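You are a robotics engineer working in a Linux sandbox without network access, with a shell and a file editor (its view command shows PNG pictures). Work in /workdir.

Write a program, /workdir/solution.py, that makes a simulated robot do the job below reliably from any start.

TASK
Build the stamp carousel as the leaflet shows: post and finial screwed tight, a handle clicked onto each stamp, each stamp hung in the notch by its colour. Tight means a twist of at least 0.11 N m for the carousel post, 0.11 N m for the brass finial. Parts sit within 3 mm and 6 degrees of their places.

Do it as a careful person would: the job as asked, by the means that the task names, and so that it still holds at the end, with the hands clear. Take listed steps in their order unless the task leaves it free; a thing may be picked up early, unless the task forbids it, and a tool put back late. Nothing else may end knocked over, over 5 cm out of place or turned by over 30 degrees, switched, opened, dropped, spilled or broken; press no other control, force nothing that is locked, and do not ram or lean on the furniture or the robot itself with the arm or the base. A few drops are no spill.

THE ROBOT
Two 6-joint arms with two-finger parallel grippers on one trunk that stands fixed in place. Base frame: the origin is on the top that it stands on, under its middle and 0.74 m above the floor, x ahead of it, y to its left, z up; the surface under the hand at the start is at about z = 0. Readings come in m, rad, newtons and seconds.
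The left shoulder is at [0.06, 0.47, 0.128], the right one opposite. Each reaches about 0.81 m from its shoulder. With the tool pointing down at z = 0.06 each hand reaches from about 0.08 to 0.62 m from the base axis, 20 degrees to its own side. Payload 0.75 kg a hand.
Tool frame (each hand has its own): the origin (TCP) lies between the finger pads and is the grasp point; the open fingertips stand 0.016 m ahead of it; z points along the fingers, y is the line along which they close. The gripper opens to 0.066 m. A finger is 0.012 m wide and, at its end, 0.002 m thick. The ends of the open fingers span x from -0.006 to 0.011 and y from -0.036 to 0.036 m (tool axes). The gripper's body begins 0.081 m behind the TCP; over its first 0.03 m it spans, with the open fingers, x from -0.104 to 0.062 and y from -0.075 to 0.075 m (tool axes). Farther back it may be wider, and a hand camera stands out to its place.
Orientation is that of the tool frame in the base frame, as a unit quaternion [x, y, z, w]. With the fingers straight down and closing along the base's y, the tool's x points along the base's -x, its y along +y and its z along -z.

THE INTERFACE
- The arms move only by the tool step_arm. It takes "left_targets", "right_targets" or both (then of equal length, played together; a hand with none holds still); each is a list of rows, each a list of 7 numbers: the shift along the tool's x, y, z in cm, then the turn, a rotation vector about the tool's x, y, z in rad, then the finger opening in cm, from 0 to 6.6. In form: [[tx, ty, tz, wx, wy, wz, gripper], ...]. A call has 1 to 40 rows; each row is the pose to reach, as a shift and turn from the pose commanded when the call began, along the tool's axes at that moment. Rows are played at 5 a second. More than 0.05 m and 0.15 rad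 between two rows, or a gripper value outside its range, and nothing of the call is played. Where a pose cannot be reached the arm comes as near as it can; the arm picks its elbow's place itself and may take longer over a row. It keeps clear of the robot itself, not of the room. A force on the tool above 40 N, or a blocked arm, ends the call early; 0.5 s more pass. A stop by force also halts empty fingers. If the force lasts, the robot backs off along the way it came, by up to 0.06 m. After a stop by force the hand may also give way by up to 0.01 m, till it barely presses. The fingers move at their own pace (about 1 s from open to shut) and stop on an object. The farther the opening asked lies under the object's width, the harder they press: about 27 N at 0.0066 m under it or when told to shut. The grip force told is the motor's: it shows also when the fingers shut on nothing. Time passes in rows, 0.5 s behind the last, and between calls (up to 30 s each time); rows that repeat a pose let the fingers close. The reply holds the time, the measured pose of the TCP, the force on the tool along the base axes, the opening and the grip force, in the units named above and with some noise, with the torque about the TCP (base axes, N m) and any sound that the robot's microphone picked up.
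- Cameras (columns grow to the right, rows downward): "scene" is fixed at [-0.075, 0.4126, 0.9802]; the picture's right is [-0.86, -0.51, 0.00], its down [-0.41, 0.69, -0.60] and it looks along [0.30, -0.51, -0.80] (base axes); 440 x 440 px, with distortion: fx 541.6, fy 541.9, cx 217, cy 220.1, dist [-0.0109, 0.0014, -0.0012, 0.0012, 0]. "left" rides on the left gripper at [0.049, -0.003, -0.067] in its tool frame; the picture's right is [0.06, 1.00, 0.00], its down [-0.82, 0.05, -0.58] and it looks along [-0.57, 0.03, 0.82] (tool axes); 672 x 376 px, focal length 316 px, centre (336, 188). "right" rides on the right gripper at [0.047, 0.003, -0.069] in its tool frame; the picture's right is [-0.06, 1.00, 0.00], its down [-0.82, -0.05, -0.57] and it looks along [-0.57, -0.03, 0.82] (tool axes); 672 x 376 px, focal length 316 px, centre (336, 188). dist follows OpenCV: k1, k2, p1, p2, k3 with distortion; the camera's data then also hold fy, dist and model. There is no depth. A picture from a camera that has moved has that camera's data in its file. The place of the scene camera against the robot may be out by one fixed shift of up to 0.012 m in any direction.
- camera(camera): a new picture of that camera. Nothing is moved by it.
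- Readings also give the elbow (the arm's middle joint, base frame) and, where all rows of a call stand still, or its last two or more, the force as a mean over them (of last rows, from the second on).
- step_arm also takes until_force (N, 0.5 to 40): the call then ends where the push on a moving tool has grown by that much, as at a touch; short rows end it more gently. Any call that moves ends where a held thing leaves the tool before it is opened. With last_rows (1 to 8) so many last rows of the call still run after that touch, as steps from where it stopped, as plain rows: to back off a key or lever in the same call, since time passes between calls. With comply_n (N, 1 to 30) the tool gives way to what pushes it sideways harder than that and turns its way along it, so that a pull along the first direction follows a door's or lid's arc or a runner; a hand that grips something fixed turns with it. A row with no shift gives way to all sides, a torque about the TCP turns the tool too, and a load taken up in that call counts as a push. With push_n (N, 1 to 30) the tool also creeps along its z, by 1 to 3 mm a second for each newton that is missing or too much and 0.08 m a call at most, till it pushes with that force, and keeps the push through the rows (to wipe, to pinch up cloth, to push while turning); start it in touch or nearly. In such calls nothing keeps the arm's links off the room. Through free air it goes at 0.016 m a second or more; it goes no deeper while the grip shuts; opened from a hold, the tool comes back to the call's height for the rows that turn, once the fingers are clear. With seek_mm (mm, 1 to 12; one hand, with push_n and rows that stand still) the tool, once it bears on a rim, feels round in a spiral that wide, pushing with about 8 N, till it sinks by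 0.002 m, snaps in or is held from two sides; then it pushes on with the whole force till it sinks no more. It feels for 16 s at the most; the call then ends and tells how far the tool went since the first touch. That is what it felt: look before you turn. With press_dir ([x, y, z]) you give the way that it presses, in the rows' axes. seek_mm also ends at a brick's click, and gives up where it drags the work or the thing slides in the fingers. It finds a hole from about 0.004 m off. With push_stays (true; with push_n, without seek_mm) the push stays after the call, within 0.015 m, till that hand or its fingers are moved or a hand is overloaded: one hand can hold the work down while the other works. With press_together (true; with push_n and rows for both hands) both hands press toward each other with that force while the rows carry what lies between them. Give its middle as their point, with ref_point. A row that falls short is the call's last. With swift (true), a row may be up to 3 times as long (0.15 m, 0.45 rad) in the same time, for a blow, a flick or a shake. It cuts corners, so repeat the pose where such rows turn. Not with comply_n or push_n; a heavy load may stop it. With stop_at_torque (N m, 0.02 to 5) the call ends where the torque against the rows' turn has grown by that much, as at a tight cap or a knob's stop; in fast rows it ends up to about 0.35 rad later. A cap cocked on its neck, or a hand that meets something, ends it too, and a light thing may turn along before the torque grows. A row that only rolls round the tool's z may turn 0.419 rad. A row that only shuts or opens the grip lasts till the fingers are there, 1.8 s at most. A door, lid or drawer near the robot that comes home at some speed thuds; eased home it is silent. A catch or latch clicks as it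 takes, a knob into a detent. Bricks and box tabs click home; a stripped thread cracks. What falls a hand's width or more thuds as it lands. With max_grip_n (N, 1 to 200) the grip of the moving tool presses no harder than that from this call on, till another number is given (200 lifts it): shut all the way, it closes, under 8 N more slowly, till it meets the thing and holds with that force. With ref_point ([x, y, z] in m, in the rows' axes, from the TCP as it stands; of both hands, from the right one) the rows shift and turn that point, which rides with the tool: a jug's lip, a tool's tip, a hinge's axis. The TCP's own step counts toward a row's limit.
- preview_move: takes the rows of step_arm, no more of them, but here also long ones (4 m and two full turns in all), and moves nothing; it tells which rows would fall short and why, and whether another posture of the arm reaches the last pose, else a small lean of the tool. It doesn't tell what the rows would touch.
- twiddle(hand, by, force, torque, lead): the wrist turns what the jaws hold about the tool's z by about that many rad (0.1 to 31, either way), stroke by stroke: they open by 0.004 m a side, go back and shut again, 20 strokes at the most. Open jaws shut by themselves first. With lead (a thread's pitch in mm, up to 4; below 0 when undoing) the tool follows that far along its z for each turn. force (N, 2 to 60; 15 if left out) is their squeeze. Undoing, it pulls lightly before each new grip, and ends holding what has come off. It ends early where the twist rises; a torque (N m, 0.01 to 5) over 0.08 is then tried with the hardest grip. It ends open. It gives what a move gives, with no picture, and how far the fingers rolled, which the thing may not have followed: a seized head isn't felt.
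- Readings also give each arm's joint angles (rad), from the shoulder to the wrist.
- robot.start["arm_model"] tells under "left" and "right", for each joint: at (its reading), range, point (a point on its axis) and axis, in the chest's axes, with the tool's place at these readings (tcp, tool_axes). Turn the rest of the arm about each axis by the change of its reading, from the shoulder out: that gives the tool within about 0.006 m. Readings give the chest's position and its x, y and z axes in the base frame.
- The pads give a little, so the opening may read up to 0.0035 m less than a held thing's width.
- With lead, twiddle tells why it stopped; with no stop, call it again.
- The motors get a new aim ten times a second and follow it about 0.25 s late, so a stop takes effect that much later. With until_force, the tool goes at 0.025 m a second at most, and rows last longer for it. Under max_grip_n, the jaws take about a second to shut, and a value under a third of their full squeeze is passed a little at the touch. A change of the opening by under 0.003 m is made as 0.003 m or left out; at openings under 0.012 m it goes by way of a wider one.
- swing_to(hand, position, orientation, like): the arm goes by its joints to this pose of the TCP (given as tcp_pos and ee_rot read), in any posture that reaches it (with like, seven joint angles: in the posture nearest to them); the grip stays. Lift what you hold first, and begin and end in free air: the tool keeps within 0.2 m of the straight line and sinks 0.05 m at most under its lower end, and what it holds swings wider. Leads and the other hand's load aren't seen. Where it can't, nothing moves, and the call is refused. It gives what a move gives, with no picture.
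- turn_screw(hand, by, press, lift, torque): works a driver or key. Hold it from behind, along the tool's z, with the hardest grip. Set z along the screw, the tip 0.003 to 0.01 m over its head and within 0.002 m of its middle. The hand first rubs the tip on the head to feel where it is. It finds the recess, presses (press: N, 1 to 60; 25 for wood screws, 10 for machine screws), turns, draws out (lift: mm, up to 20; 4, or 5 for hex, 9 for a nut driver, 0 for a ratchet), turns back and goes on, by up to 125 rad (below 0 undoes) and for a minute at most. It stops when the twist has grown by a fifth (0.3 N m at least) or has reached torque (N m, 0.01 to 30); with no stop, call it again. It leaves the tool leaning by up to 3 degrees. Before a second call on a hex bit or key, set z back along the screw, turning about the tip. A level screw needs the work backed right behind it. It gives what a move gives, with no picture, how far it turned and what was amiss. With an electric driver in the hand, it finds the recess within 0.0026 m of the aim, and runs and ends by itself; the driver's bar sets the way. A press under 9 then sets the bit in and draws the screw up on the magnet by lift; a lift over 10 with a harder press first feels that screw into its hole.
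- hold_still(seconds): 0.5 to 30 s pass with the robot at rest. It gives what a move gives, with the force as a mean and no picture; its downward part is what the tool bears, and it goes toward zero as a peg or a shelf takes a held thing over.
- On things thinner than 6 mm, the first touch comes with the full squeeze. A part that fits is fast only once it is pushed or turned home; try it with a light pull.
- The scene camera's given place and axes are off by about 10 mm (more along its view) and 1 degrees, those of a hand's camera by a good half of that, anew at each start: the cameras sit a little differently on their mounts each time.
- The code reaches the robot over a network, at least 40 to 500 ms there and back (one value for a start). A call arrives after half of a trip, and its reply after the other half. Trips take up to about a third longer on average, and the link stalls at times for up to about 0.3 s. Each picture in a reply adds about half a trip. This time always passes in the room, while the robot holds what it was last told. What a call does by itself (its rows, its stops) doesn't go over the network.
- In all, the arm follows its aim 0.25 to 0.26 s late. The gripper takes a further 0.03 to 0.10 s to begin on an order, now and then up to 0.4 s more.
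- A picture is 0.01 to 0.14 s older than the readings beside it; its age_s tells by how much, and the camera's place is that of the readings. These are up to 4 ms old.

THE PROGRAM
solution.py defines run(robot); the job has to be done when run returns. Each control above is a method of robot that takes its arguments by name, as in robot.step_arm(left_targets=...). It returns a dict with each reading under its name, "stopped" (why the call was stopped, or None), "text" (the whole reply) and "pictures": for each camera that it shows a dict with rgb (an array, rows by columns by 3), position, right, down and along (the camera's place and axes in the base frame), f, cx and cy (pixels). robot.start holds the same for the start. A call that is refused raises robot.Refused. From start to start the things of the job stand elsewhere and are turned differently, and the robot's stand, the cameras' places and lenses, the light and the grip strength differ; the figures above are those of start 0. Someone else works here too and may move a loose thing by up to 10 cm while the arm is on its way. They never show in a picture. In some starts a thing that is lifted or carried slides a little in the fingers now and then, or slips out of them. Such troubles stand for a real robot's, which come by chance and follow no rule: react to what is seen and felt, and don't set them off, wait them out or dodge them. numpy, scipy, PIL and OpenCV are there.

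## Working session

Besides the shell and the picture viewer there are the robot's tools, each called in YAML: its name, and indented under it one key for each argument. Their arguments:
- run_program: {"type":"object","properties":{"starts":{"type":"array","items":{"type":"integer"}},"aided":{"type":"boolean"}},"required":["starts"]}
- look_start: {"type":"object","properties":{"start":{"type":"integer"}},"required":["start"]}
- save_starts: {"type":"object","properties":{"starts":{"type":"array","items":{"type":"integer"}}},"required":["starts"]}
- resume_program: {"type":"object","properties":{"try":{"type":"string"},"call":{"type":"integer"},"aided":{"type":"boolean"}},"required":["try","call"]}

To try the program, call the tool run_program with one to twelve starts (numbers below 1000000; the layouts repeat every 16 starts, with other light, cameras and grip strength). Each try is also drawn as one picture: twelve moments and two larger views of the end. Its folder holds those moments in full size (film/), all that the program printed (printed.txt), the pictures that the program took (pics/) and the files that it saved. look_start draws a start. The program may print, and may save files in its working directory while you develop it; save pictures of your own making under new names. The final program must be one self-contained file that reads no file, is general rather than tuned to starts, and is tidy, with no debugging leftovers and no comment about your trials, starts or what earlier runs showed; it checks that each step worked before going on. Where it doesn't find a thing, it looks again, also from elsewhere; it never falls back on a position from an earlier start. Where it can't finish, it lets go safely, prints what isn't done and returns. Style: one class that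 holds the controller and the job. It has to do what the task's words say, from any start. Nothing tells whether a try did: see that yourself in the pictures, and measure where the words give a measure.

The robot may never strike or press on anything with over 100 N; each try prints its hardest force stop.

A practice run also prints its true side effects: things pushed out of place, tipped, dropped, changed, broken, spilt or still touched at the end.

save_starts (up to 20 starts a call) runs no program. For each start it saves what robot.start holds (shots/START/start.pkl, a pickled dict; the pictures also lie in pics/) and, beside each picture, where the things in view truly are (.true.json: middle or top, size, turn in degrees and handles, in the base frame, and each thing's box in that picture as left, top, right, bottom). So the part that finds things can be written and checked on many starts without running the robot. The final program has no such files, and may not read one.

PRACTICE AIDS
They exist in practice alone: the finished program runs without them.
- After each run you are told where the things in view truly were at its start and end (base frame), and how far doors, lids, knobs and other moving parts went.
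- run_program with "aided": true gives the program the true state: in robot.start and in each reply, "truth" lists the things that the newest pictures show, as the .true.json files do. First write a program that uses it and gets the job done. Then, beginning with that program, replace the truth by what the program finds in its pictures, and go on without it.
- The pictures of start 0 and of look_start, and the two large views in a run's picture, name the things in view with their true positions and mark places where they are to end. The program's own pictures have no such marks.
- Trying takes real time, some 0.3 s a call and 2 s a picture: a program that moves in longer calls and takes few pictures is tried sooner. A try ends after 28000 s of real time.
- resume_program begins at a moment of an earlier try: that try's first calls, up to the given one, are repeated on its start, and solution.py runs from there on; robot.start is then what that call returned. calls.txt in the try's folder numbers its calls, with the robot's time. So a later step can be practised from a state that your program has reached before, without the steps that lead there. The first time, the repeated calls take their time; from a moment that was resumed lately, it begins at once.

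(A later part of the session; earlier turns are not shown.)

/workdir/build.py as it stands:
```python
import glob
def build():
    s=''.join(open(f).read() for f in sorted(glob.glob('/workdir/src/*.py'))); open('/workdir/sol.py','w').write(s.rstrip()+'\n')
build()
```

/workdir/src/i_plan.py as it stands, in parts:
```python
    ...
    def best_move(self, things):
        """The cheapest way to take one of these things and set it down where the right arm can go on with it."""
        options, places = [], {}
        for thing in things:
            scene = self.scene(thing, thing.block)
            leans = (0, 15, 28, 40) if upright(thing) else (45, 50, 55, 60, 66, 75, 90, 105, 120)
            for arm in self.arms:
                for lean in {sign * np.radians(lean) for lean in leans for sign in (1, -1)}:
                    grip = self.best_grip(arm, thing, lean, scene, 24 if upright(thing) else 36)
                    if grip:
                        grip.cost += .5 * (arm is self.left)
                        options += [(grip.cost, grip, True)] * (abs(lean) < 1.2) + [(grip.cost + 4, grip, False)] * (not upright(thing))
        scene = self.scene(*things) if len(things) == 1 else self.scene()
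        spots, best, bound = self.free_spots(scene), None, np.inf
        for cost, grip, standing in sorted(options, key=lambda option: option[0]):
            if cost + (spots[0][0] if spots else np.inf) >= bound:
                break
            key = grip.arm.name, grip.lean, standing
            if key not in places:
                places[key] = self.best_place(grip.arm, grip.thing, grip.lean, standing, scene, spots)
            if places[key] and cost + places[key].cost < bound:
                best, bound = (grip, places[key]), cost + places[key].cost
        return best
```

```bash
cd /workdir; cat ctl.py dev.py t9.py solution.py
```

```text
import numpy as np, cv2
from types import SimpleNamespace as NS
from scipy.spatial.transform import Rotation as Rot
UP=np.array([0,0,1.])
JOINTS=[0,1,3,4,5,6]
UPPER=np.array([.06,0,.30]); FORE=.30; HAND=.20
PLAY=np.radians([.2,.57,.38,.12,.2,.2])
def rv(v): return cv2.Rodrigues(np.asarray(v,float))[0]
def rotvec(R): return Rot.from_matrix(R).as_rotvec()
def Rz(a): c,s=np.cos(a),np.sin(a); return np.array([[c,-s,0],[s,c,0],[0,0,1]])
def Ry(a): c,s=np.cos(a),np.sin(a); return np.array([[c,0,s],[0,1,0],[-s,0,c]])
def wrap(a): return (a+np.pi)%(2*np.pi)-np.pi
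def down(yaw,lean=0.): return Rz(yaw)@Ry(np.pi-lean)
def forward(arm,q):
    R1=Rz(q[0]); elbow=arm.shoulder+R1@Ry(q[1])@UPPER; R3=R1@Ry(q[1]+q[2]); wrist=elbow+R3[:,2]*FORE
    R4=R3@Rz(q[3]); R=R4@Ry(q[4])@Rz(q[5])
    return NS(p=wrist+R[:,2]*HAND,R=R,points=np.array([arm.shoulder,arm.shoulder,elbow,wrist,wrist,wrist]),axes=np.array([UP,R1[:,1],R1[:,1],R3[:,2],R4[:,1],R[:,2]]))
def inverse(arm,p,R,near):
    w=p-R[:,2]*HAND-arm.shoulder; r=np.hypot(w[0],w[1]); d=np.hypot(r,w[2]); up=np.linalg.norm(UPPER); kink=np.arctan2(UPPER[0],UPPER[2])
    if not .1<d<up+FORE-.004: return None
    a=np.arctan2(r,w[2]); q0=np.arctan2(w[1],w[0])
    q1=a-np.arccos((d*d+up*up-FORE**2)/(2*d*up))-kink; q12=a+np.arccos((d*d+FORE**2-up*up)/(2*d*FORE))
    M=(Rz(q0)@Ry(q12)).T@R; b=np.arccos(np.clip(M[2,2],-1,1)); f=np.arctan2(M[1,2],M[0,2]); t=np.arctan2(M[2,1],-M[2,0])
    c=[np.array([q0,q1,q12-q1,f,b,t]),np.array([q0,q1,q12-q1,wrap(f+np.pi),-b,wrap(t+np.pi)])]
    q=min(c,key=lambda q:abs(q[3]-near[3])+abs(q[4]-near[4]))
    return q if ((q>arm.range[:,0]+.04)&(q<arm.range[:,1]-.04)).all() else None
def weight(k):
    P,A=k.points,k.axes; c=np.array([(P[1]+P[2])/2*.8,(P[2]+P[3])/2*.7,(P[3]+k.R[:,2]*.09)*.6]); m=np.array([.8,.7,.6])
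    out=np.zeros(6)
    for j,i in((1,0),(2,1),(3,2),(4,2)): out[j]=np.cross(c[i:].sum(0)-m[i:].sum()*P[j],[0,0,-9.81])@A[j]
    return out
GIVE=np.radians([.3,.26,.3,1.2,.7,1.])
def slack(arm,q):
    w=weight(forward(arm,q)); return np.radians(w*[0,-.226,-.145,-1.28,-.615,0]),np.radians([.13,.143+.126*abs(w[1]),.38,.115,.17,.1])
def bend(arm,q): return arm.cal[:6]+weight(forward(arm,q))*arm.cal[[12,12,13,14,14,14]]
class Ctl:
    def __init__(s,robot):
        s.robot=robot; s.arms={}
        for h in('left','right'):
            m=robot.start['arm_model'][h]; sg=np.array([-1,1,1,-1,1,-1]) if h=='left' else np.ones(6)
            s.arms[h]=NS(name=h,sign=sg,shoulder=np.add(m['point'][1],robot.start['chest position']),range=np.array(m['range'])[JOINTS],cal=np.zeros(15),lead=np.zeros(6),q=None,opening=robot.start[h+'_grip_width'])
        s.left,s.right=s.arms['left'],s.arms['right']; s.read(robot.start)
        for a in s.arms.values(): a.aim=a.q+slack(a,a.q)[0]; a.side=np.zeros(6)
    def read(s,reply):
        s.reply=reply
        for a in s.arms.values():
            a.q=np.array(reply[a.name+'_joint angles'])[JOINTS]*a.sign; a.width=reply[a.name+'_grip_width']; a.force=np.array(reply[a.name+'_contact_force'])
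    def pose(s,a): k=forward(a,a.q+bend(a,a.q)); return k.p,k.R
    def solve(s,a,p,R,near=None):
        q=inverse(a,np.asarray(p,float),R,a.q if near is None else near)
        return None if q is None else q-bend(a,q)
    def play(s,a,path,rest=1,contact=False,push=None,**kw):
        k0=forward(a,a.aim); rows=[]; last=a.q; side=a.side; aim=a.aim
        for i,q in enumerate(path):
            moved=abs(q-last)>0.001; side=np.where(moved,np.sign(q-last),side); last=np.where(moved,q,last)
            centre,half=slack(a,q); aim=np.where(moved,q+centre+side*half,aim); k=forward(a,aim)
            rows.append(s.row(a,k0,k))
        r=s.robot.step_arm(**{a.name+'_targets':rows+rows[-1:]*rest},**kw); q0=a.q; s.read(r); a.side=side
        centre,half=slack(a,a.q); lag=aim-a.q-centre
        if r['stopped']: print('STOP',r['stopped']); a.aim=a.q+centre
        elif contact: a.aim=aim
        else:
            miss=np.where(abs(a.q-q0)>.004,lag-side*half,lag-np.clip(lag,-half,half)); a.aim=aim-miss+np.clip(.7*miss,-.006,.006)
        if 'out of reach' in r['text']: print(r['text'][:300])
        return r
    def row(s,a,k0,k): return [float(x) for x in (*(k0.R.T@(k.p-k0.p)*100),*rotvec(k0.R.T@k.R),min(6.6,a.opening*100))]
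    def press(s,a,point,forces,**kw):
        k=forward(a,a.q); torque=np.cross(k.axes,point-k.points)@-UP; k0=forward(a,a.aim); base=a.q+slack(a,a.q)[0]+np.sign(torque)*np.minimum(slack(a,a.q)[1],abs(torque)*.2)*.5
        aims=[base+GIVE*torque*f for f in forces]
        r=s.robot.step_arm(**{a.name+'_targets':[s.row(a,k0,forward(a,q)) for q in aims]},**kw); s.read(r); a.aim=aims[-1]; return r
    def sweep(s,a,q1,step=.04):
        T=np.linspace(0,1,13); K=[forward(a,a.q+(q1-a.q)*t) for t in T]
        n=int(np.ceil(12*max(max(np.linalg.norm(u.p-v.p)/step,np.linalg.norm(rotvec(u.R.T@v.R))/.125) for u,v in zip(K,K[1:]))+1e-6))
        P=[a.q+(q1-a.q)*(i+1)/n for i in range(n)]
        for i in range(0,n,38): r=s.play(a,P[i:i+38])
        return r
    def line(s,a,p,R=None,step=.02,**kw):
        p0,R0=s.pose(a); R=R0 if R is None else R; w=rotvec(R0.T@R); n=int(max(1,np.ceil(np.linalg.norm(p-p0)/step),np.ceil(np.linalg.norm(w)/.11)))
        return s.play(a,[s.solve(a,p0+(p-p0)*(i+1)/n,R0@rv(w*(i+1)/n)) for i in range(n)],**kw)
    def settle(s,a,p,R,tol=.0006,tries=4,**kw):
        for i in range(tries):
            s.line(a,p,R,**kw); e=s.pose(a)[0]-p; print('   settle',i,(e*1e3).round(1),np.degrees(rotvec(s.pose(a)[1]@R.T)).round(2))
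            if np.linalg.norm(e)<tol: break
    def raw(s,a,rows,**kw):
        r=s.robot.step_arm(**{a.name+'_targets':[[float(x) for x in list(w)+[min(6.6,a.opening*100)]] for w in rows]},**kw); s.read(r)
        if np.any(rows): a.aim=a.q+slack(a,a.q)[0]
        return r
    def grip(s,a,opening,**kw): a.opening=opening; return s.raw(a,[[0]*6],**kw)
"""development helpers (recording, simple motion)"""
import numpy as np, pickle, time, cv2
from scipy.spatial.transform import Rotation as Rot
DOWN=np.array([[-1,0,0],[0,1,0],[0,0,-1.]])
def ori(yaw=0,pitch=0,roll=0):
    return Rot.from_euler('z',yaw,degrees=True).as_matrix()@Rot.from_euler('y',-pitch,degrees=True).as_matrix()@DOWN@Rot.from_euler('z',roll,degrees=True).as_matrix()
def pack(r):
    r=dict(r); pics={}
    for k,p in (r.get('pictures') or {}).items():
        p=dict(p); p['png']=cv2.imencode('.png',p.pop('rgb')[:,:,::-1])[1].tobytes(); pics[k]=p
    r['pictures']=pics
    return r
def unpack(r):
    for p in r.get('pictures',{}).values():
        if 'png' in p: p['rgb']=cv2.imdecode(np.frombuffer(p.pop('png'),np.uint8),1)[:,:,::-1].copy()
    return r
def load(path):
    out=[]
    with open(path,'rb') as f:
        while True:
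            try: n,k,r=pickle.load(f)
            except EOFError: break
            out.append((n,k,unpack(r) if isinstance(r,dict) else r))
    return out
class Rec:
    def __init__(s,robot):
        s.r=robot; s.start=robot.start; s.Refused=robot.Refused; s.f=open('log.pkl','wb'); pickle.dump(('start',{},pack(robot.start)),s.f); s.n=0
    def note(s,k,v): pickle.dump(('note',k,[v]),s.f); s.f.flush()
    def __getattr__(s,name):
        def call(**kw):
            s.n+=1
            r=getattr(s.r,name)(**kw); pickle.dump((name,kw,pack(r)),s.f); s.f.flush(); return r
        return call
class Bot:
    def __init__(s,robot):
        s.r=Rec(robot); s.st=robot.start
        s.cmd={h:s.meas(h) for h in ('left','right')}; s.g={h:s.st[h+'_grip_width']*100 if s.st[h+'_gripper_force']<5 else 0 for h in ('left','right')}
    def meas(s,h): return np.array(s.st[h+'_tcp_pos']),Rot.from_quat(s.st[h+'_ee_rot']).as_matrix()
    def rows(s,h,poses,g=None):
        p0,R0=s.cmd[h]
        if g is not None: s.g[h]=g
        return [[float(x) for x in list(R0.T@(p-p0)*100)+list(Rot.from_matrix(R0.T@R).as_rotvec())+[min(6.6,s.g[h])]] for p,R in poses]
    def path(s,h,p,R,step=0.035,astep=0.14):
        p0,R0=s.cmd[h]; p=np.array(p,float); w=Rot.from_matrix(R0.T@R).as_rotvec()
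        n=int(max(1,np.ceil(np.linalg.norm(p-p0)/step),np.ceil(np.linalg.norm(w)/astep)))
        return [(p0+(p-p0)*(i+1)/n,R0@Rot.from_rotvec(w*(i+1)/n).as_matrix()) for i in range(n)]
    def play(s,h,poses,g=None,**kw):
        s.st=s.r.step_arm(**{h+'_targets':s.rows(h,poses,g)},**kw); s.cmd[h]=poses[-1]
        s.r.note('cmd',(h,poses[-1]))
        if s.st['stopped']: print('STOP',s.st['stopped']); s.cmd[h]=s.meas(h)
        return s.st
    def go(s,h,p,R=None,g=None,hold=1,step=0.035,**kw):
        P=s.path(h,p,s.cmd[h][1] if R is None else R,step)
        return s.play(h,P+[P[-1]]*hold,g,**kw)
    def grip(s,h,g,**kw): return s.play(h,[s.cmd[h]],g,**kw)
    def cam(s,c): return s.r.camera(camera=c)
    def err(s,h):
        p,R=s.meas(h); return np.r_[(p-s.cmd[h][0])*1000,np.degrees(Rot.from_matrix(R@s.cmd[h][1].T).as_rotvec())].round(2)
exec(open('/workdir/src/a_head.py').read()+open('/workdir/src/b_arm.py').read())
import ctl,dev
def run(robot):
    c=ctl.Ctl(dev.Rec(robot))
    for a in c.arms.values(): a.limits=a.range; a.opening=.066
    c.sweep(c.right,station(c.right,REST['right']))
    for h in('left','right'):
        a=c.arms[h]
        for P in SURVEY[h]:
            c.sweep(a,station(a,P)); c.robot.camera(camera=h)
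        c.sweep(a,station(a,REST[h]))
    print(c.reply['clock'])
import sys; sys.path.insert(0,'/workdir')
from t9 import run
```

```bash
cd /workdir; cat dbg.py mont.py; sed -i 's/options += \[(grip.cost, grip, True)\] \* (abs(lean) < 1.2) + \[(grip.cost + 4, grip, False)\] \* (not upright(thing))/options += [(grip.cost, grip, True)] * bool(abs(lean) < 1.2) + [(grip.cost + 4, grip, False)] * (not upright(thing))/' src/i_plan.py; export OMP_NUM_THREADS=1 OPENBLAS_NUM_THREADS=1; python3 build.py; ls /tmp/s*.pkl; (timeout 500 python3 d7.py 0 1 2 3 4 5 > /tmp/a.txt 2>&1 & timeout 500 python3 d7.py 6 7 8 9 10 11 > /tmp/b.txt 2>&1; wait); cat /tmp/a.txt /tmp/b.txt
```

```text
import pickle,sys
from sol import *
import sol
np.set_printoptions(precision=2,suppress=True,linewidth=200)
def restore(f):
    d,T=pickle.load(open(f,'rb')); c=Carousel.__new__(Carousel); vars(c).update(d); return c,T
def crop(view,th,solids=np.zeros((0,8)),size=250,text='',reach=3):
    P,N=outline(PARTS[th.kind].profile,th.o,th.a,view.eye,.002); u=project(view,P); n=unit((N@view.R)[:,:2]); sh=in_view(view,u)&~hidden(P,view.eye,solids)
    off,con,inn=edges(view,u,n,PARTS[th.kind].paint,reach); mid=(u.min(0)+u.max(0))/2; sc=size/((u.max(0)-u.min(0)).max()+24); lo=mid-size/2/sc
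    im=cv2.warpAffine(view.image,np.array([[sc,0,-lo[0]*sc],[0,sc,-lo[1]*sc]]),(size,size),flags=cv2.INTER_CUBIC)
    for p,e,s,c in zip((u-lo)*sc,(u+n*off[:,None]-lo)*sc,sh,con):
        if s: cv2.circle(im,tuple(int(i) for i in p.round()),1,(255,0,255),-1); cv2.circle(im,tuple(int(i) for i in e.round()),1,(0,255,255) if c>.5 else (0,0,255),-1)
    im=im[::-1,::-1].copy(); cv2.putText(im,text,(2,12),0,.42,(255,255,255),3); cv2.putText(im,text,(2,12),0,.42,(0,0,0),1); return im
def sheet(ims,cols=6,out='/workdir/v/m.png'):
    while len(ims)%cols: ims.append(ims[0]*0)
    cv2.imwrite(out,np.vstack([np.hstack(ims[i:i+cols]) for i in range(0,len(ims),cols)])[:,:,::-1])
if __name__=='__main__':
    ims=[]
    for arg in sys.argv[1:]:
        st,k=arg.split(':'); c,T=restore(f'/tmp/s{st}.pkl'); o=np.array([t['centre'] for t in T if k in t['name'].split()][0])*[1,1,0]
        f=[x for x in c.things if x.kind=='foot'][0]; o+=f.o-np.array([t['centre'] for t in T if 'foot' in t['name']][0])*[1,1,0]; th=Record(kind=k,o=o,a=UP); S=solids_of([x for x in c.things if norm(x.o-o)>.01]); n=0
        for v in c.views:
            r=fit([v],k,o,UP,[.003,.003,.001,.01,.01,.01],S,(5,3,2))
            if r and r.shown>.5 and n<6: n+=1; ims.append(crop(v,r,S,text=f'{arg} s{r.score:.2f} v{r.shown:.1f} {norm(r.moved[:3])*1e3:.1f}'))
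    sheet(ims)
import sys
from PIL import Image, ImageDraw
def mont(files,out,cols=2,scale=1,rot=False,crop=None):
    ims=[Image.open(f).convert('RGB') for f in files]
    if crop: ims=[i.crop(crop) for i in ims]
    if rot: ims=[i.rotate(180) for i in ims]
    ims=[i.resize((int(i.width*scale),int(i.height*scale)),Image.LANCZOS) for i in ims]
    w=max(i.width for i in ims);h=max(i.height for i in ims)
    W=Image.new('RGB',(w*cols,h*((len(ims)+cols-1)//cols)))
    for k,i in enumerate(ims):
        ImageDraw.Draw(i).text((3,3),files[k].split('/')[-1],fill=(255,0,255))
        W.paste(i,((k%cols)*w,(k//cols)*h))
    W.save(out)
if __name__=='__main__':
    import argparse
    p=argparse.ArgumentParser();p.add_argument('files',nargs='+');p.add_argument('-o',default='v/m.png');p.add_argument('-c',type=int,default=2);p.add_argument('-s',type=float,default=1);p.add_argument('-r',action='store_true');p.add_argument('-x',type=int,nargs=4)
    a=p.parse_args();mont(a.files,a.o,a.c,a.s,a.r,a.x)
/tmp/s0.pkl
/tmp/s1.pkl
/tmp/s10.pkl
/tmp/s11.pkl
/tmp/s2.pkl
/tmp/s3.pkl
/tmp/s4.pkl
/tmp/s5.pkl
/tmp/s6.pkl
/tmp/s7.pkl
/tmp/s8.pkl
/tmp/s9.pkl
0 [(-0.604, -0.469), (-0.379, 0.044), (0.191, 0.701)]
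    handle r (0.45,-0.11,a0.1) l55 c2.6 o33 -> r (0.10,-0.21,a1.0) l55 c0.9 o40 4.0s
    yellow r (0.28,0.07,a1.0) l0 c0.4 o51 -> r (0.43,-0.23,a1.0) l0 c0.5 o51 1.0s
    handle r (0.47,-0.01,a1.0) l-15 c0.0 o40 -> r (0.38,-0.30,a1.0) l-15 c0.5 o40 0.9s
    handle l (0.44,0.00,a0.0) l-66 c1.1 o40 -> l (0.04,-0.23,a1.0) l-66 c1.6 o40 7.1s
    handle r (0.51,-0.15,a0.0) l55 c1.9 o40 -> r (0.08,-0.18,a1.0) l55 c0.9 o40 4.8s
    purple r (0.20,0.15,a1.0) l40 c0.7 o51 -> r (0.43,-0.23,a1.0) l40 c0.6 o51 1.5s
    handle r (0.37,0.03,a0.0) l55 c3.2 o33 -> r (0.08,-0.18,a1.0) l55 c0.9 o40 4.8s
    pink l (0.46,0.10,a1.0) l0 c0.6 o51 -> l (0.19,-0.02,a1.0) l0 c0.8 o51 0.8s
   NO MOVE [('handle', array([0.53, 0.05, 0.01]), array([0.56, 0.83, 0.09]))]
1 [(-0.603, -0.498), (-0.408, 0.018), (0.195, 0.702)]
    handle r (0.40,-0.11,a0.1) l-90 c1.3 o33 -> r (0.19,-0.15,a0.1) l-90 c0.4 o40 2.3s
    handle r (0.48,0.01,a1.0) l28 c0.3 o40 -> r (0.11,-0.17,a1.0) l28 c0.5 o40 5.4s
    handle r (0.48,0.06,a1.0) l40 c0.5 o40 -> r (0.16,-0.21,a1.0) l40 c0.6 o40 6.9s
    green r (0.32,0.08,a1.0) l15 c0.4 o51 -> r (0.16,-0.21,a1.0) l15 c0.6 o51 0.9s
    handle r (0.19,-0.15,a0.1) l-50 c0.2 o40 -> r (0.08,-0.18,a1.0) l-50 c1.0 o40 6.8s
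    blue l (0.60,0.07,a1.0) l28 c1.6 o51 -> l (0.19,-0.12,a1.0) l28 c0.7 o51 0.6s
    handle l (0.36,0.11,a0.0) l-50 c0.8 o40 -> l (0.16,-0.23,a1.0) l-50 c0.9 o40 7.2s
    handle r (0.53,-0.05,a0.1) l55 c3.2 o33 -> r (0.19,-0.12,a1.0) l55 c0.7 o40 5.0s
    handle r (0.38,0.00,a0.1) l90 c0.0 o40 -> r (0.17,-0.15,a0.1) l90 c0.5 o40 5.4s
    handle r (0.17,-0.15,a0.1) l45 c0.5 o40 -> r (0.19,-0.12,a1.0) l45 c0.5 o40 7.3s
2 [(-0.604, -0.508), (-0.361, 0.062), (0.239, 0.701)]
    handle r (0.43,-0.11,a0.1) l-90 c0.0 o40 -> r (0.23,-0.24,a0.1) l-90 c0.4 o40 0.5s
    red l (0.54,0.14,a1.0) l0 c0.9 o51 -> l (0.25,-0.06,a1.0) l0 c0.5 o51 0.5s
    handle r (0.43,0.05,a1.0) l28 c0.3 o40 -> r (0.19,-0.18,a1.0) l28 c0.4 o40 5.3s
    handle l (0.42,0.10,a1.0) l0 c0.5 o40 -> l (0.25,-0.06,a1.0) l0 c0.4 o40 5.4s
    handle r (0.31,0.08,a0.1) l-66 c0.2 o40 -> r (0.28,-0.12,a1.0) l-66 c1.0 o40 6.6s
    handle r (0.37,0.14,a0.3) l45 c0.8 o40 -> r (0.28,-0.12,a1.0) l45 c0.4 o40 1.8s
    handle r (0.23,-0.24,a0.1) l-66 c1.9 o40 -> r (0.28,-0.12,a1.0) l-66 c0.9 o40 2.7s
    pink l (0.35,0.19,a1.0) l0 c0.6 o51 -> l (0.25,-0.06,a1.0) l0 c0.3 o51 0.6s
   NO MOVE [('handle', array([ 0.31, -0.06,  0.01]), array([0.99, 0.13, 0.08]))]
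3 [(-0.603, -0.477), (-0.363, 0.066), (0.24, 0.702)]
    finial r (0.08,-0.30,a1.0) l0 c1.2 o40
    red r (0.28,0.12,a1.0) l15 c0.5 o51 -> r (0.19,-0.24,a1.0) l15 c0.7 o51 1.5s
    handle l (0.40,-0.06,a0.1) l-45 c1.2 o40 -> l (0.11,-0.23,a1.0) l-45 c0.9 o40 2.6s
    yellow r (0.34,0.06,a1.0) l15 c0.4 o51 -> r (0.19,-0.24,a1.0) l15 c0.7 o51 1.1s
    handle l (0.41,0.09,a-0.2) l-66 c2.0 o40 -> l (0.08,-0.18,a1.0) l-66 c1.5 o40 2.3s
    handle l (0.46,0.19,a0.1) l75 c0.7 o40 -> l (0.15,-0.13,a0.1) l75 c0.9 o40 2.0s
    handle r (0.15,-0.13,a0.1) l55 c0.4 o40 -> r (0.19,-0.24,a1.0) l55 c0.9 o40 6.5s
    handle l (0.40,0.05,a0.1) l-90 c0.8 o40 -> l (0.17,-0.06,a0.1) l-90 c1.0 o40 0.9s
    handle r (0.17,-0.06,a0.1) l-50 c0.3 o40 -> r (0.19,-0.24,a1.0) l-50 c0.9 o40 6.5s
   NO MOVE [('handle', array([ 0.51, -0.  ,  0.02]), array([ 0.33, -0.93, -0.18])), ('handle', array([ 0.48, -0.01,  0.02]), array([ 0.84,  0.5 , -0.2 ]))]
   NO MOVE [('handle', array([ 0.51, -0.  ,  0.02]), array([ 0.33, -0.93, -0.18])), ('handle', array([ 0.48, -0.01,  0.02]), array([ 0.84,  0.5 , -0.2 ]))]
4 [(-0.603, -0.483), (-0.357, 0.069), (0.246, 0.702)]
    handle r (0.35,-0.03,a0.0) l55 c0.4 o40 -> r (0.08,-0.20,a1.0) l55 c0.9 o40 4.3s
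    finial r (0.20,-0.36,a1.0) l0 c1.2 o40
    red r (0.19,0.12,a1.0) l15 c0.4 o51 -> r (0.38,-0.27,a1.0) l15 c0.7 o51 0.8s
    yellow l (0.57,0.16,a1.0) l28 c1.2 o51 -> l (0.05,-0.17,a1.0) l28 c1.6 o51 0.8s
    handle r (0.40,0.06,a1.0) l28 c0.3 o40 -> r (0.38,-0.27,a1.0) l28 c0.5 o40 2.6s
    handle r (0.50,0.06,a0.1) l45 c1.1 o40 -> r (0.38,-0.27,a1.0) l45 c0.7 o40 6.8s
    handle r (0.48,0.13,a0.0) l55 c0.6 o40 -> r (0.34,-0.30,a1.0) l55 c0.9 o40 3.4s
    handle l (0.33,0.13,a0.1) l55 c1.6 o40 -> l (0.02,-0.23,a1.0) l55 c1.3 o40 6.0s
    pink r (0.28,0.17,a1.0) l40 c0.8 o51 -> r (0.41,-0.21,a1.0) l40 c0.5 o51 0.8s
    handle r (0.51,-0.09,a0.0) l55 c2.1 o40 -> r (0.37,-0.29,a1.0) l55 c0.9 o40 4.1s
5 [(-0.602, -0.488), (-0.356, 0.073), (0.247, 0.703)]
    purple r (0.49,-0.15,a1.0) l0 c0.1 o51 -> r (0.20,-0.18,a1.0) l0 c0.4 o51 0.3s
    handle l (0.35,-0.05,a0.1) l-55 c4.2 o33 -> l (0.20,-0.03,a1.0) l-55 c1.0 o40 1.1s
    red l (0.56,0.17,a1.0) l-15 c0.9 o51 -> l (0.13,-0.15,a1.0) l-15 c0.8 o51 0.5s
    handle r (0.48,0.00,a1.0) l28 c0.3 o40 -> r (0.20,-0.03,a1.0) l28 c0.4 o40 0.8s
    green l (0.29,0.14,a1.0) l0 c0.6 o51 -> l (0.20,-0.03,a1.0) l0 c0.4 o51 0.6s
    handle r (0.48,0.06,a1.0) l40 c0.5 o40 -> r (0.13,-0.15,a1.0) l40 c0.6 o40 0.9s
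    handle l (0.37,0.23,a0.1) l-55 c0.7 o40 -> l (0.20,-0.03,a1.0) l-55 c1.1 o40 6.6s
    handle r (0.37,0.08,a0.3) l-55 c0.9 o40 -> r (0.13,-0.15,a1.0) l-55 c1.0 o40 5.3s
    handle r (0.51,0.13,a0.1) l50 c1.8 o40 -> r (0.20,-0.20,a1.0) l50 c0.7 o40 1.3s
6 [(-0.604, -0.538), (-0.319, 0.155), (0.239, 0.701)]
    handle r (0.43,-0.09,a0.1) l-90 c0.1 o40 -> r (0.20,-0.06,a0.1) l-90 c0.5 o40 3.0s
    handle r (0.39,-0.03,a0.0) l-60 c1.8 o40 -> r (0.22,-0.26,a1.0) l-60 c1.1 o40 5.7s
    red r (0.30,0.11,a1.0) l40 c0.7 o51 -> r (0.17,-0.18,a1.0) l40 c0.5 o51 1.8s
    handle r (0.20,-0.06,a0.1) l-55 c0.2 o40 -> r (0.19,-0.20,a1.0) l-55 c0.9 o40 7.8s
    handle l (0.42,0.20,a0.0) l-50 c0.9 o40 -> l (0.20,-0.03,a1.0) l-50 c0.9 o40 5.3s
    blue l (0.31,0.18,a1.0) l0 c0.6 o51 -> l (0.20,-0.03,a1.0) l0 c0.4 o51 0.7s
    handle r (0.47,0.04,a0.0) l-66 c0.9 o40 -> r (0.22,-0.26,a1.0) l-66 c1.2 o40 4.2s
    handle l (0.49,0.07,a0.0) l-66 c1.8 o40 -> l (0.20,-0.03,a1.0) l-66 c1.3 o40 2.2s
    handle l (0.35,0.05,a0.1) l-66 c3.0 o33 -> l (0.20,-0.03,a1.0) l-66 c1.3 o40 2.4s
7 [(-0.604, -0.472), (-0.358, 0.065), (0.242, 0.701)]
    green r (0.35,-0.03,a1.0) l0 c0.1 o51 -> r (0.16,-0.12,a1.0) l0 c0.4 o51 0.4s
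    red l (0.32,0.20,a1.0) l0 c0.6 o51 -> l (0.19,-0.05,a1.0) l0 c0.6 o51 0.6s
    handle r (0.42,0.05,a1.0) l-28 c0.1 o40 -> r (0.17,-0.21,a1.0) l-28 c0.6 o40 5.2s
    handle r (0.48,0.05,a1.0) l-28 c0.3 o40 -> r (0.17,-0.21,a1.0) l-28 c0.6 o40 4.9s
    handle r (0.37,0.14,a0.0) l55 c0.7 o40 -> r (0.17,-0.21,a1.0) l55 c0.8 o40 7.4s
    handle l (0.45,0.19,a0.1) l-66 c1.5 o40 -> l (0.20,-0.03,a1.0) l-66 c1.4 o40 1.5s
    handle r (0.48,-0.08,a0.1) l-105 c2.3 o33 -> r (0.18,-0.06,a0.1) l-105 c0.7 o40 1.0s
    handle r (0.18,-0.06,a0.1) l55 c0.4 o40 -> r (0.16,-0.15,a1.0) l55 c0.8 o40 7.6s
   NO MOVE [('handle', array([ 0.42, -0.04,  0.01]), array([ 1.  , -0.  ,  0.08]))]
8 [(-0.605, -0.038), (0.094, 0.7)]
    red r (0.31,-0.15,a1.0) l0 c0.1 o51 -> r (0.22,-0.09,a1.0) l0 c0.3 o51 0.3s
    finial r (0.20,-0.49,a1.0) l0 c1.5 o40
    handle r (0.46,-0.04,a1.0) l-15 c0.0 o40 -> r (0.22,-0.09,a1.0) l-15 c0.2 o40 0.9s
    handle l (0.54,-0.01,a0.3) l-45 c1.1 o40 -> l (0.22,-0.09,a1.0) l-45 c0.7 o40 4.9s
    handle r (0.41,-0.09,a0.0) l50 c1.7 o40 -> r (0.22,-0.09,a1.0) l50 c0.6 o40 6.5s
    handle r (0.42,0.02,a-0.2) l45 c1.9 o40 -> r (0.22,-0.09,a1.0) l45 c0.5 o40 6.1s
    handle r (0.43,-0.18,a0.1) l55 c2.9 o40 -> r (0.28,-0.08,a1.0) l55 c0.7 o40 4.1s
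9 [(-0.604, -0.484), (-0.358, 0.065), (0.242, 0.701)]
    handle l (0.33,-0.02,a0.1) l55 c4.0 o40 -> l (0.13,-0.14,a1.0) l55 c1.6 o40 3.8s
    finial None
    red r (0.18,0.16,a1.0) l28 c0.7 o51 -> r (0.35,-0.27,a1.0) l28 c0.7 o51 1.5s
    yellow l (0.44,0.22,a1.0) l0 c0.6 o51 -> l (0.13,-0.08,a1.0) l0 c1.5 o51 0.7s
    handle r (0.36,0.06,a1.0) l-15 c0.0 o40 -> r (0.35,-0.27,a1.0) l-15 c0.4 o40 0.7s
    blue r (0.44,0.11,a1.0) l-40 c0.9 o51 -> r (0.13,-0.15,a1.0) l-40 c0.7 o51 0.7s
    handle l (0.40,-0.04,a0.1) l55 c1.1 o40 -> l (0.08,-0.21,a1.0) l55 c1.2 o40 2.0s
    handle l (0.51,0.16,a0.1) l-120 c0.9 o40 -> l (0.08,-0.15,a0.1) l-120 c2.2 o40 1.1s
    handle r (0.08,-0.15,a0.1) l50 c1.0 o40 -> r (0.28,-0.29,a1.0) l50 c0.8 o40 5.0s
    handle l (0.30,0.15,a0.3) l75 c3.9 o40 -> l (0.13,-0.18,a0.1) l75 c0.7 o40 0.6s
    handle r (0.13,-0.18,a0.1) l-55 c0.2 o40 -> r (0.28,-0.29,a1.0) l-55 c1.0 o40 2.1s
10 [(-0.603, 0.702)]
    handle r (0.41,-0.02,a-0.2) l55 c2.4 o40 -> r (0.19,-0.06,a1.0) l55 c0.9 o40 3.0s
    finial r (0.09,-0.29,a1.0) l0 c1.1 o40
    handle r (0.41,0.05,a1.0) l-28 c0.1 o40 -> r (0.20,-0.03,a1.0) l-28 c0.5 o40 4.7s
    handle r (0.37,0.07,a0.0) l45 c0.5 o40 -> r (0.25,-0.08,a1.0) l45 c0.5 o40 6.2s
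    handle r (0.51,0.11,a0.1) l45 c1.2 o40 -> r (0.25,-0.08,a1.0) l45 c0.5 o40 2.5s
    purple l (0.39,0.18,a1.0) l0 c0.6 o51 -> l (0.22,-0.08,a1.0) l0 c0.3 o51 0.5s
    handle r (0.53,-0.04,a0.0) l75 c1.7 o40 -> r (0.22,-0.18,a0.1) l75 c0.5 o40 2.3s
    handle r (0.22,-0.18,a0.1) l45 c0.5 o40 -> r (0.14,-0.14,a1.0) l45 c0.6 o40 5.4s
   NO MOVE [('pink', array([ 0.57,  0.16, -0.  ]), array([-0.,  0.,  1.]))]
   NO MOVE [('handle', array([0.53, 0.05, 0.01]), array([-0.06, -1.  ,  0.07]))]
11 [(-0.604, -0.475), (-0.358, 0.068), (0.239, 0.701)]
    handle r (0.31,0.01,a0.0) l-66 c0.6 o40 -> r (0.05,-0.21,a1.0) l-66 c1.4 o40 2.8s
    handle l (0.31,0.05,a0.1) l-66 c0.7 o40 -> l (-0.01,-0.23,a1.0) l-66 c1.7 o40 5.9s
    handle l (0.45,0.05,a0.1) l-66 c0.9 o40 -> l (-0.01,-0.23,a1.0) l-66 c1.7 o40 6.0s
    blue l (0.36,0.19,a1.0) l28 c1.0 o51 -> l (0.37,-0.11,a1.0) l28 c1.5 o51 0.9s
    handle l (0.51,0.11,a-0.2) l-66 c1.2 o40 -> l (-0.01,-0.23,a1.0) l-66 c1.7 o40 5.9s
    handle l (0.44,0.11,a0.0) l-66 c1.3 o40 -> l (-0.01,-0.23,a1.0) l-66 c1.7 o40 5.2s
    handle r (0.46,-0.05,a0.0) l55 c2.2 o40 -> r (0.37,-0.23,a1.0) l55 c0.8 o40 3.6s
```

View /workdir/start0/pics/000_scene.png

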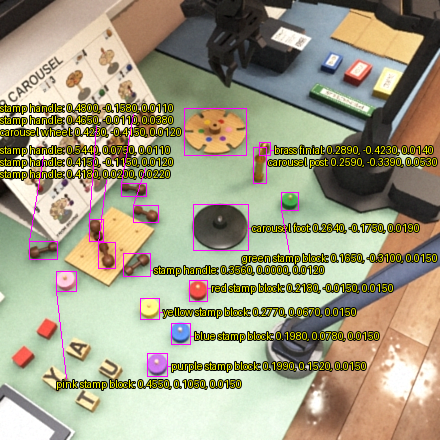

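```bash
cd /workdir; cat d6.py; ls shots | head -30; ls shots/2 shots/2/pics; ls runs/024_start2 runs/024_start2/pics | head -40
```

```text
from dbg import *
import time
ims=[]
for st in map(int,sys.argv[1:]):
    c,T=restore(f'/tmp/s{st}.pkl'); t0=time.time(); c.map_room(c.views); print(st,round(time.time()-t0,1),[((b.centre-b.axes@[.1,0,.13])[0].round(3),(b.centre[1]-b.half[1]).round(3),(b.centre[1]+b.half[1]).round(3)) for b in c.leaflets],[(b.centre,np.degrees(heading(b.axes[:,0])).round()) for b in c.boards],[(t['centre'],t['yaw']) for t in T if 'board' in t['name']])
    pickle.dump((vars(c),T),open(f'/tmp/r{st}.pkl','wb'))
    A=[sample(v.image,project(v,CELLS)).astype(float) for v in c.views]; W=[(in_view(v,project(v,CELLS))/norm(CELLS-v.eye)**4)[...,None] for v in c.views]
    im=(sum(a*w for a,w in zip(A,W))/(sum(W)+1e-6)).astype(np.uint8); im[cv2.Canny((c.unknown==0).astype(np.uint8)*255,1,2)>0]=(0,0,255); im[cv2.Canny((c.clutter==0).astype(np.uint8)*255,1,2)>0]=(255,0,0)
    for b in c.boards+c.leaflets: im[cv2.Canny((box_distance(CELLS.reshape(-1,3)+UP*.003,b)<0).reshape(im.shape[:2]).astype(np.uint8)*255,1,2)>0]=(255,0,255)
    ims.append(cv2.resize(im.transpose(1,0,2)[::-1,::-1],None,fx=1.15,fy=1.15))
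sheet(ims,4)
0
1
10
11
12
13
14
15
2
3
4
5
6
7
8
9
shots/2:
pics
start.pkl

shots/2/pics:
000_left.json
000_left.png
000_left.true.json
000_right.json
000_right.png
000_right.true.json
000_scene.json
000_scene.png
000_scene.true.json
runs/024_start2:
calls.txt
film
film.png
log.pkl
pics
printed.txt
solution.py

runs/024_start2/pics:
000_left.json
000_left.png
000_right.json
000_right.png
000_scene.json
000_scene.png
003_left.json
003_left.png
006_left.json
006_left.png
008_left.json
008_left.png
011_left.json
011_left.png
013_left.json
013_left.png
015_left.json
015_left.png
018_left.json
018_left.png
022_right.json
022_right.png
024_right.json
024_right.png
026_right.json
026_right.png
029_right.json
029_right.png
031_right.json
031_right.png
```

```bash
cd /workdir; export OMP_NUM_THREADS=1; python3 d6.py 0 2 3 7 8 9 10 1 | cut -c1-200
```

```text
0 1.7 [(np.float64(0.53), np.float64(-0.604), np.float64(-0.469)), (np.float64(0.532), np.float64(-0.379), np.float64(0.044)), (np.float64(0.535), np.float64(0.191), np.float64(0.701))] [(array([ 0.44
2 1.6 [(np.float64(0.533), np.float64(-0.604), np.float64(-0.508)), (np.float64(0.535), np.float64(-0.361), np.float64(0.062)), (np.float64(0.538), np.float64(0.239), np.float64(0.701))] [(array([0.39
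3 1.6 [(np.float64(0.533), np.float64(-0.603), np.float64(-0.477)), (np.float64(0.533), np.float64(-0.363), np.float64(0.066)), (np.float64(0.533), np.float64(0.24), np.float64(0.702))] [(array([0.44,
7 1.5 [(np.float64(0.528), np.float64(-0.604), np.float64(-0.472)), (np.float64(0.53), np.float64(-0.358), np.float64(0.065)), (np.float64(0.533), np.float64(0.242), np.float64(0.701))] [(array([0.45,
8 1.4 [(np.float64(0.533), np.float64(-0.605), np.float64(-0.038)), (np.float64(0.54), np.float64(0.094), np.float64(0.7))] [(array([ 0.43, -0.03,  0.01]), np.float64(76.0))] []
9 1.5 [(np.float64(0.479), np.float64(-0.604), np.float64(-0.484)), (np.float64(0.481), np.float64(-0.358), np.float64(0.065)), (np.float64(0.484), np.float64(0.242), np.float64(0.701))] [(array([0.33
10 1.5 [(np.float64(0.531), np.float64(-0.603), np.float64(0.702))] [(array([0.44, 0.05, 0.01]), np.float64(90.0))] [([0.447, 0.053, 0.009], -89.0)]
1 1.5 [(np.float64(0.536), np.float64(-0.603), np.float64(-0.498)), (np.float64(0.536), np.float64(-0.408), np.float64(0.018)), (np.float64(0.536), np.float64(0.195), np.float64(0.702))] [(array([0.45
```

View /workdir/v/m.png

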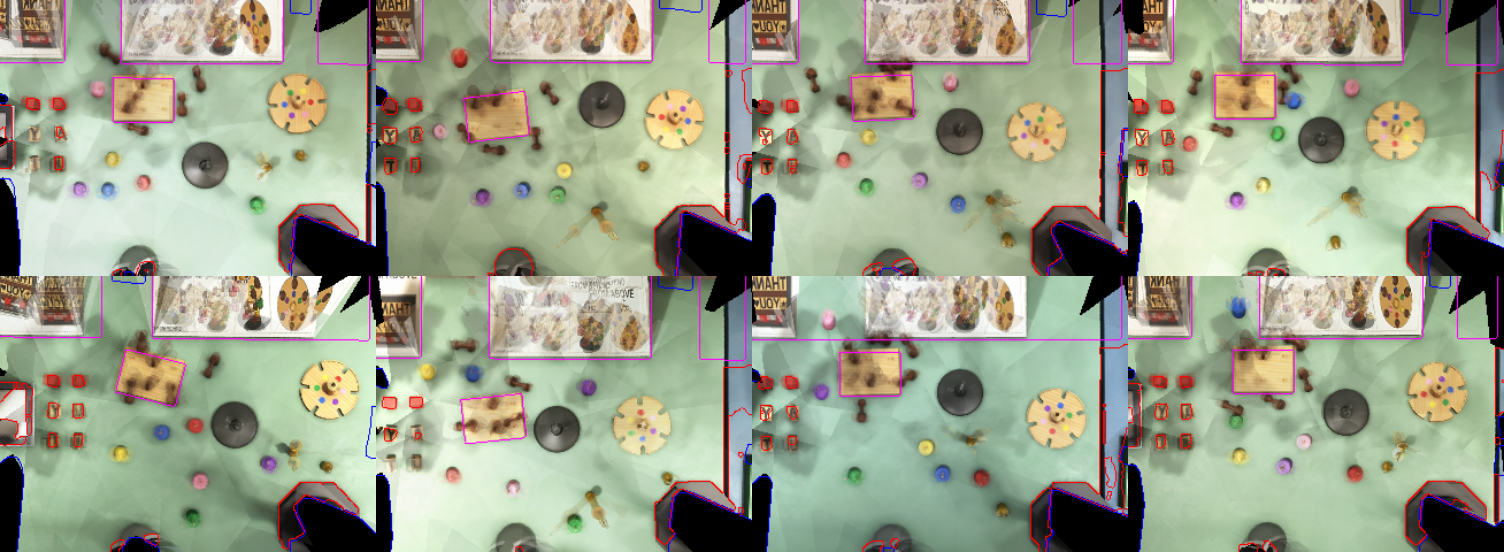

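```bash
cd /workdir; cat exp.py; for f in t4 t5 t6 t7 t8; do echo "## $f"; cat $f.py; done | cut -c1-260; ls runs
```

```text
from ctl import *
import dev,sys
np.set_printoptions(precision=3,suppress=True,linewidth=200)
CAL={'right':np.r_[np.radians([0.01,-0.88,0.09,0.37,-1.31,-0.02]),np.array([4.56,-2.9,-4.99])/1000,np.radians([.12,.28,-.6]),np.radians([.04,.28,-.4])]}
CAL['left']=np.r_[np.radians([-1.23,-1.01,-0.24,1.48,-1.82,-1.75]),np.array([-9.85,-4.62,-1.15])/1000,np.radians([.35,.11,.5]),np.radians([.09,.18,.08])]
class Exp(Ctl):
    def __init__(s,robot):
        super().__init__(dev.Rec(robot))
        for h in CAL: s.arms[h].cal=CAL[h]
        for h in s.arms:
            if robot.start[h+'_gripper_force']>5: s.arms[h].opening=0
    def truth(s,*names,cam='right'):
        r=s.robot.camera(camera=cam); out=[t for t in r['truth'] if any(n in t['name'] for n in names)]
        for t in out: print('  T',t['name'],t['centre'],t['yaw'],t['tilt'])
        return out
    def say(s,tag,r=None,a=None):
        a=a or s.right; r=r or s.reply; p,R=s.pose(a)
        t=[l for l in r['text'].split('\n') if not any(l.startswith(x) for x in('left_','right_','clock','left j','right j','chest','truth'))]
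        print(tag,'n',s.robot.n,'t',r['clock'],'p',(p*1e3).round(1),'z',R[:,2].round(3),'F',a.force,'w',a.width,r[a.name+'_gripper_force'],'|',' / '.join(t)[:420])
import vis
from scipy.optimize import least_squares
PR={k:vis.mm(v) for k,v in dict(post=[0,0,12,0,12,14,9,14,9,66,13,66,13,70,5,70,5,93,4,94,3,94,3,105,2,106,0,106],
 foot=[0,0,60,0,60,6,58,7.5,15.5,15,12,26,4,26,4,37,3,38,0,38],finial=[0,0,12.4,0,12.4,11.5,10.8,18,6.7,23,1.5,27,0,27]).items()}
def truecam(a,p,q):
    t0,R0=vis.campose(p); k=forward(a,q); dq=bend(a,q); t=t0+k.R@a.cal[6:9]; R=rv(k.R@a.cal[9:12])@R0
    for j in range(5,-1,-1):
        Q=rv(k.axes[j]*dq[j]); t=k.points[j]+Q@(t-k.points[j]); R=Q@R
    return t,R
def fit1(v,name,o,ax,w,sig,reaches=(8,5,3,2),dark=False):
    x=np.zeros(5); B=np.linalg.svd(ax[None])[2][1:]; pr=PR[name]; kk=np.arange(len(pr))
    def pose(x): return v.R.T@(o+x[:3]-v.t),v.R.T@vis.unit(ax+x[3:]@B)
    for reach in reaches:
        oc,ac=pose(x); X,n,S,Bc=vis.contour(pr,oc,ac); e,st,fi,fo=vis.edges(v,vis.proj(X),n,w,reach); ok=(st>.15)&(fo[:,2]>-.9 if dark else True)
        S,n,e=S[ok],n[ok],e[ok]; r=np.interp(S[:,0],kk,pr[:,0]); z=np.interp(S[:,0],kk,pr[:,1]); rad=np.c_[r*np.cos(S[:,1]),r*np.sin(S[:,1])]@Bc[:2]
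        def fun(x):
            oc,a2=pose(x); res=((vis.proj(oc+np.outer(z,a2)+rad@rv(np.cross(ac,a2)).T)-e)*n).sum(1); c=(reach*.25)**2
            return np.r_[np.sign(res)*np.sqrt(c*np.log1p(res**2/c)),x/sig]
        x=least_squares(fun,x,x_scale=.001).x
    return o+x[:3],vis.unit(ax+x[3:]@B),np.sqrt(np.mean(fun(x)**2)).round(2),e
def view(s,a):
    r=s.robot.camera(camera=a.name); p=r['pictures'][a.name]; v=vis.prep(p['rgb']); v.t,v.R=truecam(a,p,a.q); v.truth=r.get('truth'); return v
def measure(s,a,F,depth=.061,name='post',show=True):
    v=view(s,a); P,R=s.pose(a)
    o,ax,rms,e=fit1(v,name,P+R[:,2]*depth,-R[:,2],vis.W['post'],np.array([.004,.004,.004,.05,.05]))
    f,_,rms2,e2=fit1(v,'foot',F,UP,[0,0,-1],np.array([.004,.004,.001,.001,.001]),dark=True)
    print('  M',name,o*1e3,np.degrees(ax[:2]),rms,'inhand',R.T@(o-P)*1e3,'off',(o-f)*1e3,[(t['centre'],t['yaw']) for t in v.truth if name in t['name'] or 'foot' in t['name']])
    return o,ax,f
def near(s,a,n,p):
    T=s.robot.camera(camera=a.name)['truth']; T=[t for t in T if n in t['name']]
    if not T: print('  none'); return None
    t=min(T,key=lambda t:np.linalg.norm(np.array(t['centre'])-p)); print('  T',t['name'],t['centre'],t['yaw'],t['tilt']); return np.array(t['centre'])
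## t4
from exp import *
import pickle
s0=pickle.load(open('shots/0/start.pkl','rb'))
class Fake: start=s0
c=Ctl(Fake); a=c.right; b=c.left; a.cal=CAL['right']; b.cal=CAL['left']; ims=[]
for n,k,r in dev.load('runs/017_start0/log.pkl'):
    if n=='step_arm': c.read(r)
    if n=='camera':
        p=r['pictures']['left']; t,Rc=truecam(b,p,b.q); P,R=c.pose(a)
        # rectified side view: plane through the tool axis facing the camera
        e=R.T@(t-P); i=0 if abs(e[1])>abs(e[0]) else 1; print(e)
        g=np.zeros((600,520,3)); g[...,i]=(np.arange(520)-260)[None]/2000; g[...,2]=(np.arange(600)-540)[:,None]/2000
        U=vis.proj((P+g@R.T-t)@Rc); im=cv2.remap((255*(p['rgb']/255)**.5).astype(np.uint8),U[...,0].astype('f'),U[...,1].astype('f'),cv2.INTER_CUBIC)
        for m in range(-120,121,20):
            cv2.line(im,(260+2*m,0),(260+2*m,600),(255,0,255) if m==0 else(0,120,255),1); cv2.putText(im,str(m),(250+2*m,595),0,.35,(255,0,0))
        for m in range(-260,21,20):
            cv2.line(im,(0,540+2*m),(520,540+2*m),(255,0,255) if m==0 else(0,120,255),1); cv2.putText(im,str(m),(0,538+2*m),0,.35,(255,0,0))
        ims.append(im)
cv2.imwrite('v/m.png',np.hstack(ims)[:,:,::-1])
## t5
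from exp import *
import pickle
s0=pickle.load(open('shots/0/start.pkl','rb'))
class Fake: start=s0
c=Ctl(Fake); d=np.degrees
np.set_printoptions(precision=2,suppress=True,linewidth=220,sign=' ',floatmode='fixed')
for n,k,r in dev.load('runs/020_start0/log.pkl'):
    if n=='step_arm': c.read(r); st=r
    if n=='note' and k=='play':
        h,q0,l0,qt,aim,q=r[0]; a=c.arms[h]; K=forward(a,q); tau=np.cross(K.axes,K.p-K.points)@a.force+K.axes@st[h+'_torque']
        print('q',q[:5],'err',d(q-qt)[:5],'lag',d(aim-q)[:5],'tau',tau[:5],st['text'].split('chest axes')[-1][55:200].replace('\n','/'))
## t6
from exp import *
import pickle
s0=pickle.load(open('shots/0/start.pkl','rb'))
class Fake: start=s0
c=Ctl(Fake); d=np.degrees
img=np.full((4*230,6*260,3),255,np.uint8); row=0
for run in('022_start0','022_start16'):
  D=pickle.load(open(f'runs/{run}/D.pkl','rb'))
  for h in('left','right'):
    a=c.arms[h]; E=[x for x in D if x[0]==h]
    G=np.array([weight(forward(a,x[5])) for x in E]); lag=d(np.array([x[4]-x[5] for x in E])); mv=d(np.array([x[5]-x[3] for x in E])); dc=d(np.array([x[4]-x[2] for x in E])); big=np.array([x[1]>1 for x in E])
    print(run,h)
    for j in range(6):
        m=(abs(mv[:,j])>.25)&(mv[:,j]*dc[:,j]>0); sg=np.sign(mv[:,j]); A=np.c_[np.ones(len(E)),G[:,j],sg,sg*abs(G[:,j])]
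        x=np.linalg.lstsq(np.r_[A[m&~big],np.eye(4)*.05],np.r_[lag[m&~big,j],np.zeros(4)],rcond=None)[0]; r=lag[:,j]-A@x
        print('  ',j,x,'sd',r[m&~big].std().round(2),'big',(r*sg)[m&big].mean().round(2),r[m&big].std().round(2),'G',G[:,j].min().round(1),G[:,j].max().round(1))
        for i in range(len(E)):
            xx=G[i,j]/[1,7,4,.6,.6,1][j] if j in(1,2,3,4) else i/len(E); xx=abs(xx)
            cv2.circle(img,(j*260+int(10+240*min(xx,1)),row*230+int(90-lag[i,j]*55)),4 if big[i] else 2,(128,128,128) if not m[i] else (0,0,255) if sg[i]>0 else(255,0,0),1 if big[i] else -1)
        cv2.line(img,(j*260,row*230+90),(j*260+250,row*230+90),(0,0,0)); cv2.line(img,(j*260,row*230+145),(j*260+250,row*230+145),(200,200,200))
    row+=1
cv2.imwrite('v/m.png',img)
## t7
from exp import *
import pickle
d=np.degrees
s0=pickle.load(open('shots/0/start.pkl','rb'))
class Fake: start=s0
c=Ctl(Fake)
np.set_printoptions(precision=2,suppress=True,linewidth=220,sign=' ',floatmode='fixed')
R={}
E=[]
for run in('022_start0','022_start16'):
  D=pickle.load(open(f'runs/{run}/D.pkl','rb')); E+=D
G=np.array([weight(forward(c.arms[x[0]],x[5])) for x in E]); lag=d(np.array([x[4]-x[5] for x in E])); mv=d(np.array([x[5]-x[3] for x in E])); dc=d(np.array([x[4]-x[2] for x in E])); big=np.array([x[1]>1 for x in E])
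N=len(E)//2
for j in range(6):
    m=(abs(mv[:,j])>.2)&(mv[:,j]*dc[:,j]>0); sg=np.sign(mv[:,j]); A=np.c_[G[:,j],sg,sg*abs(G[:,j])*(j==1)]
    x=np.linalg.lstsq(A[m],lag[m,j],rcond=None)[0]; r=np.where(m,lag[:,j]-A@x,np.nan)
    cc=lambda u,v:np.nanmean(u*v)/np.nanvar(r)
    print(j,x.round(3).tolist(),'sd',np.nanstd(r).round(3),'across',cc(r[:N],r[N:]).round(2),'auto',np.array([cc(r[:-2*k],r[2*k:]) for k in(1,2,3,4,6,8,12)]),'arms',cc(r[0::2],r[1::2]).round(2))
for x in E[1:40:2]: print(d(x[4]),d(x[4]-x[5]))
## t8
import json,numpy as np,glob,cv2
img=np.full((4*400,4*330,3),255,np.uint8)
COL=dict(red=(0,0,255),yellow=(0,220,220),green=(0,160,0),blue=(255,0,0),purple=(160,0,160),pink=(200,150,255))
for k in range(16):
    T={}
    for f in glob.glob(f'shots/{k}/pics/*.true.json'):
        for t in json.load(open(f))['things']: T[(t['name'],tuple(t['centre']))]=t
    T=list(T.values()); px=lambda p:(int(k%4*330+10+p[0]*450),int(k//4*400+140-p[1]*450))
    F=[np.array(t['centre'][:2]) for t in T if 'foot' in t['name']]
    for t in T:
        n=t['name']; c=COL.get(n.split()[0],(0,0,0)) if 'stamp block' in n else (30,60,120) if 'handle' in n else (0,170,220) if 'post' in n or 'finial' in n else (120,120,120)
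        if 'board' in n: cv2.polylines(img,[cv2.boxPoints((px(t['centre']),(.16*450,.115*450),-t['yaw'])).astype(int)],True,c)
        else: cv2.circle(img,px(t['centre']),int(t['size'][0]*225) if 'handle' not in n else 9,c,-1 if 'stamp block' in n or 'foot' in n or t['tilt']<10 and 'handle' in n else 1)
    cv2.circle(img,px([.06,-.47]),int(.59*450),(220,220,220)); cv2.circle(img,px([0,0]),20,(0,0,0)); cv2.circle(img,px([.06,-.47]),40,(0,0,0)); cv2.putText(img,str(k),px([0,.25]),0,.6,(0,0,0))
    if F: print(k,F[0],'reach',np.hypot(*(F[0]-[.06,-.47])).round(3),sorted((int(1e3*np.hypot(*(F[0]-t['centre'][:2]))),t['name'][:9]) for t in T if 'stamp' in t['name'] or 'board' in t['name'])[:3],len([t for t in T if 'stamp' in t['name']]))
cv2.imwrite('v/m.png',img)
002_start1
003_start0
004_start0
004_start3
005_start0
006_start0
007_start0
008_start0
009_start0
010_start0
011_start0
012_start0
013_start0
014_start0
015_start0
016_start0
017_start0
018_start0
019_start0
020_start0
021_start0
022_start0
022_start16
023_start0
024_start0
024_start1
024_start10
024_start11
024_start2
024_start3
024_start4
024_start5
024_start6
024_start7
024_start8
024_start9
```

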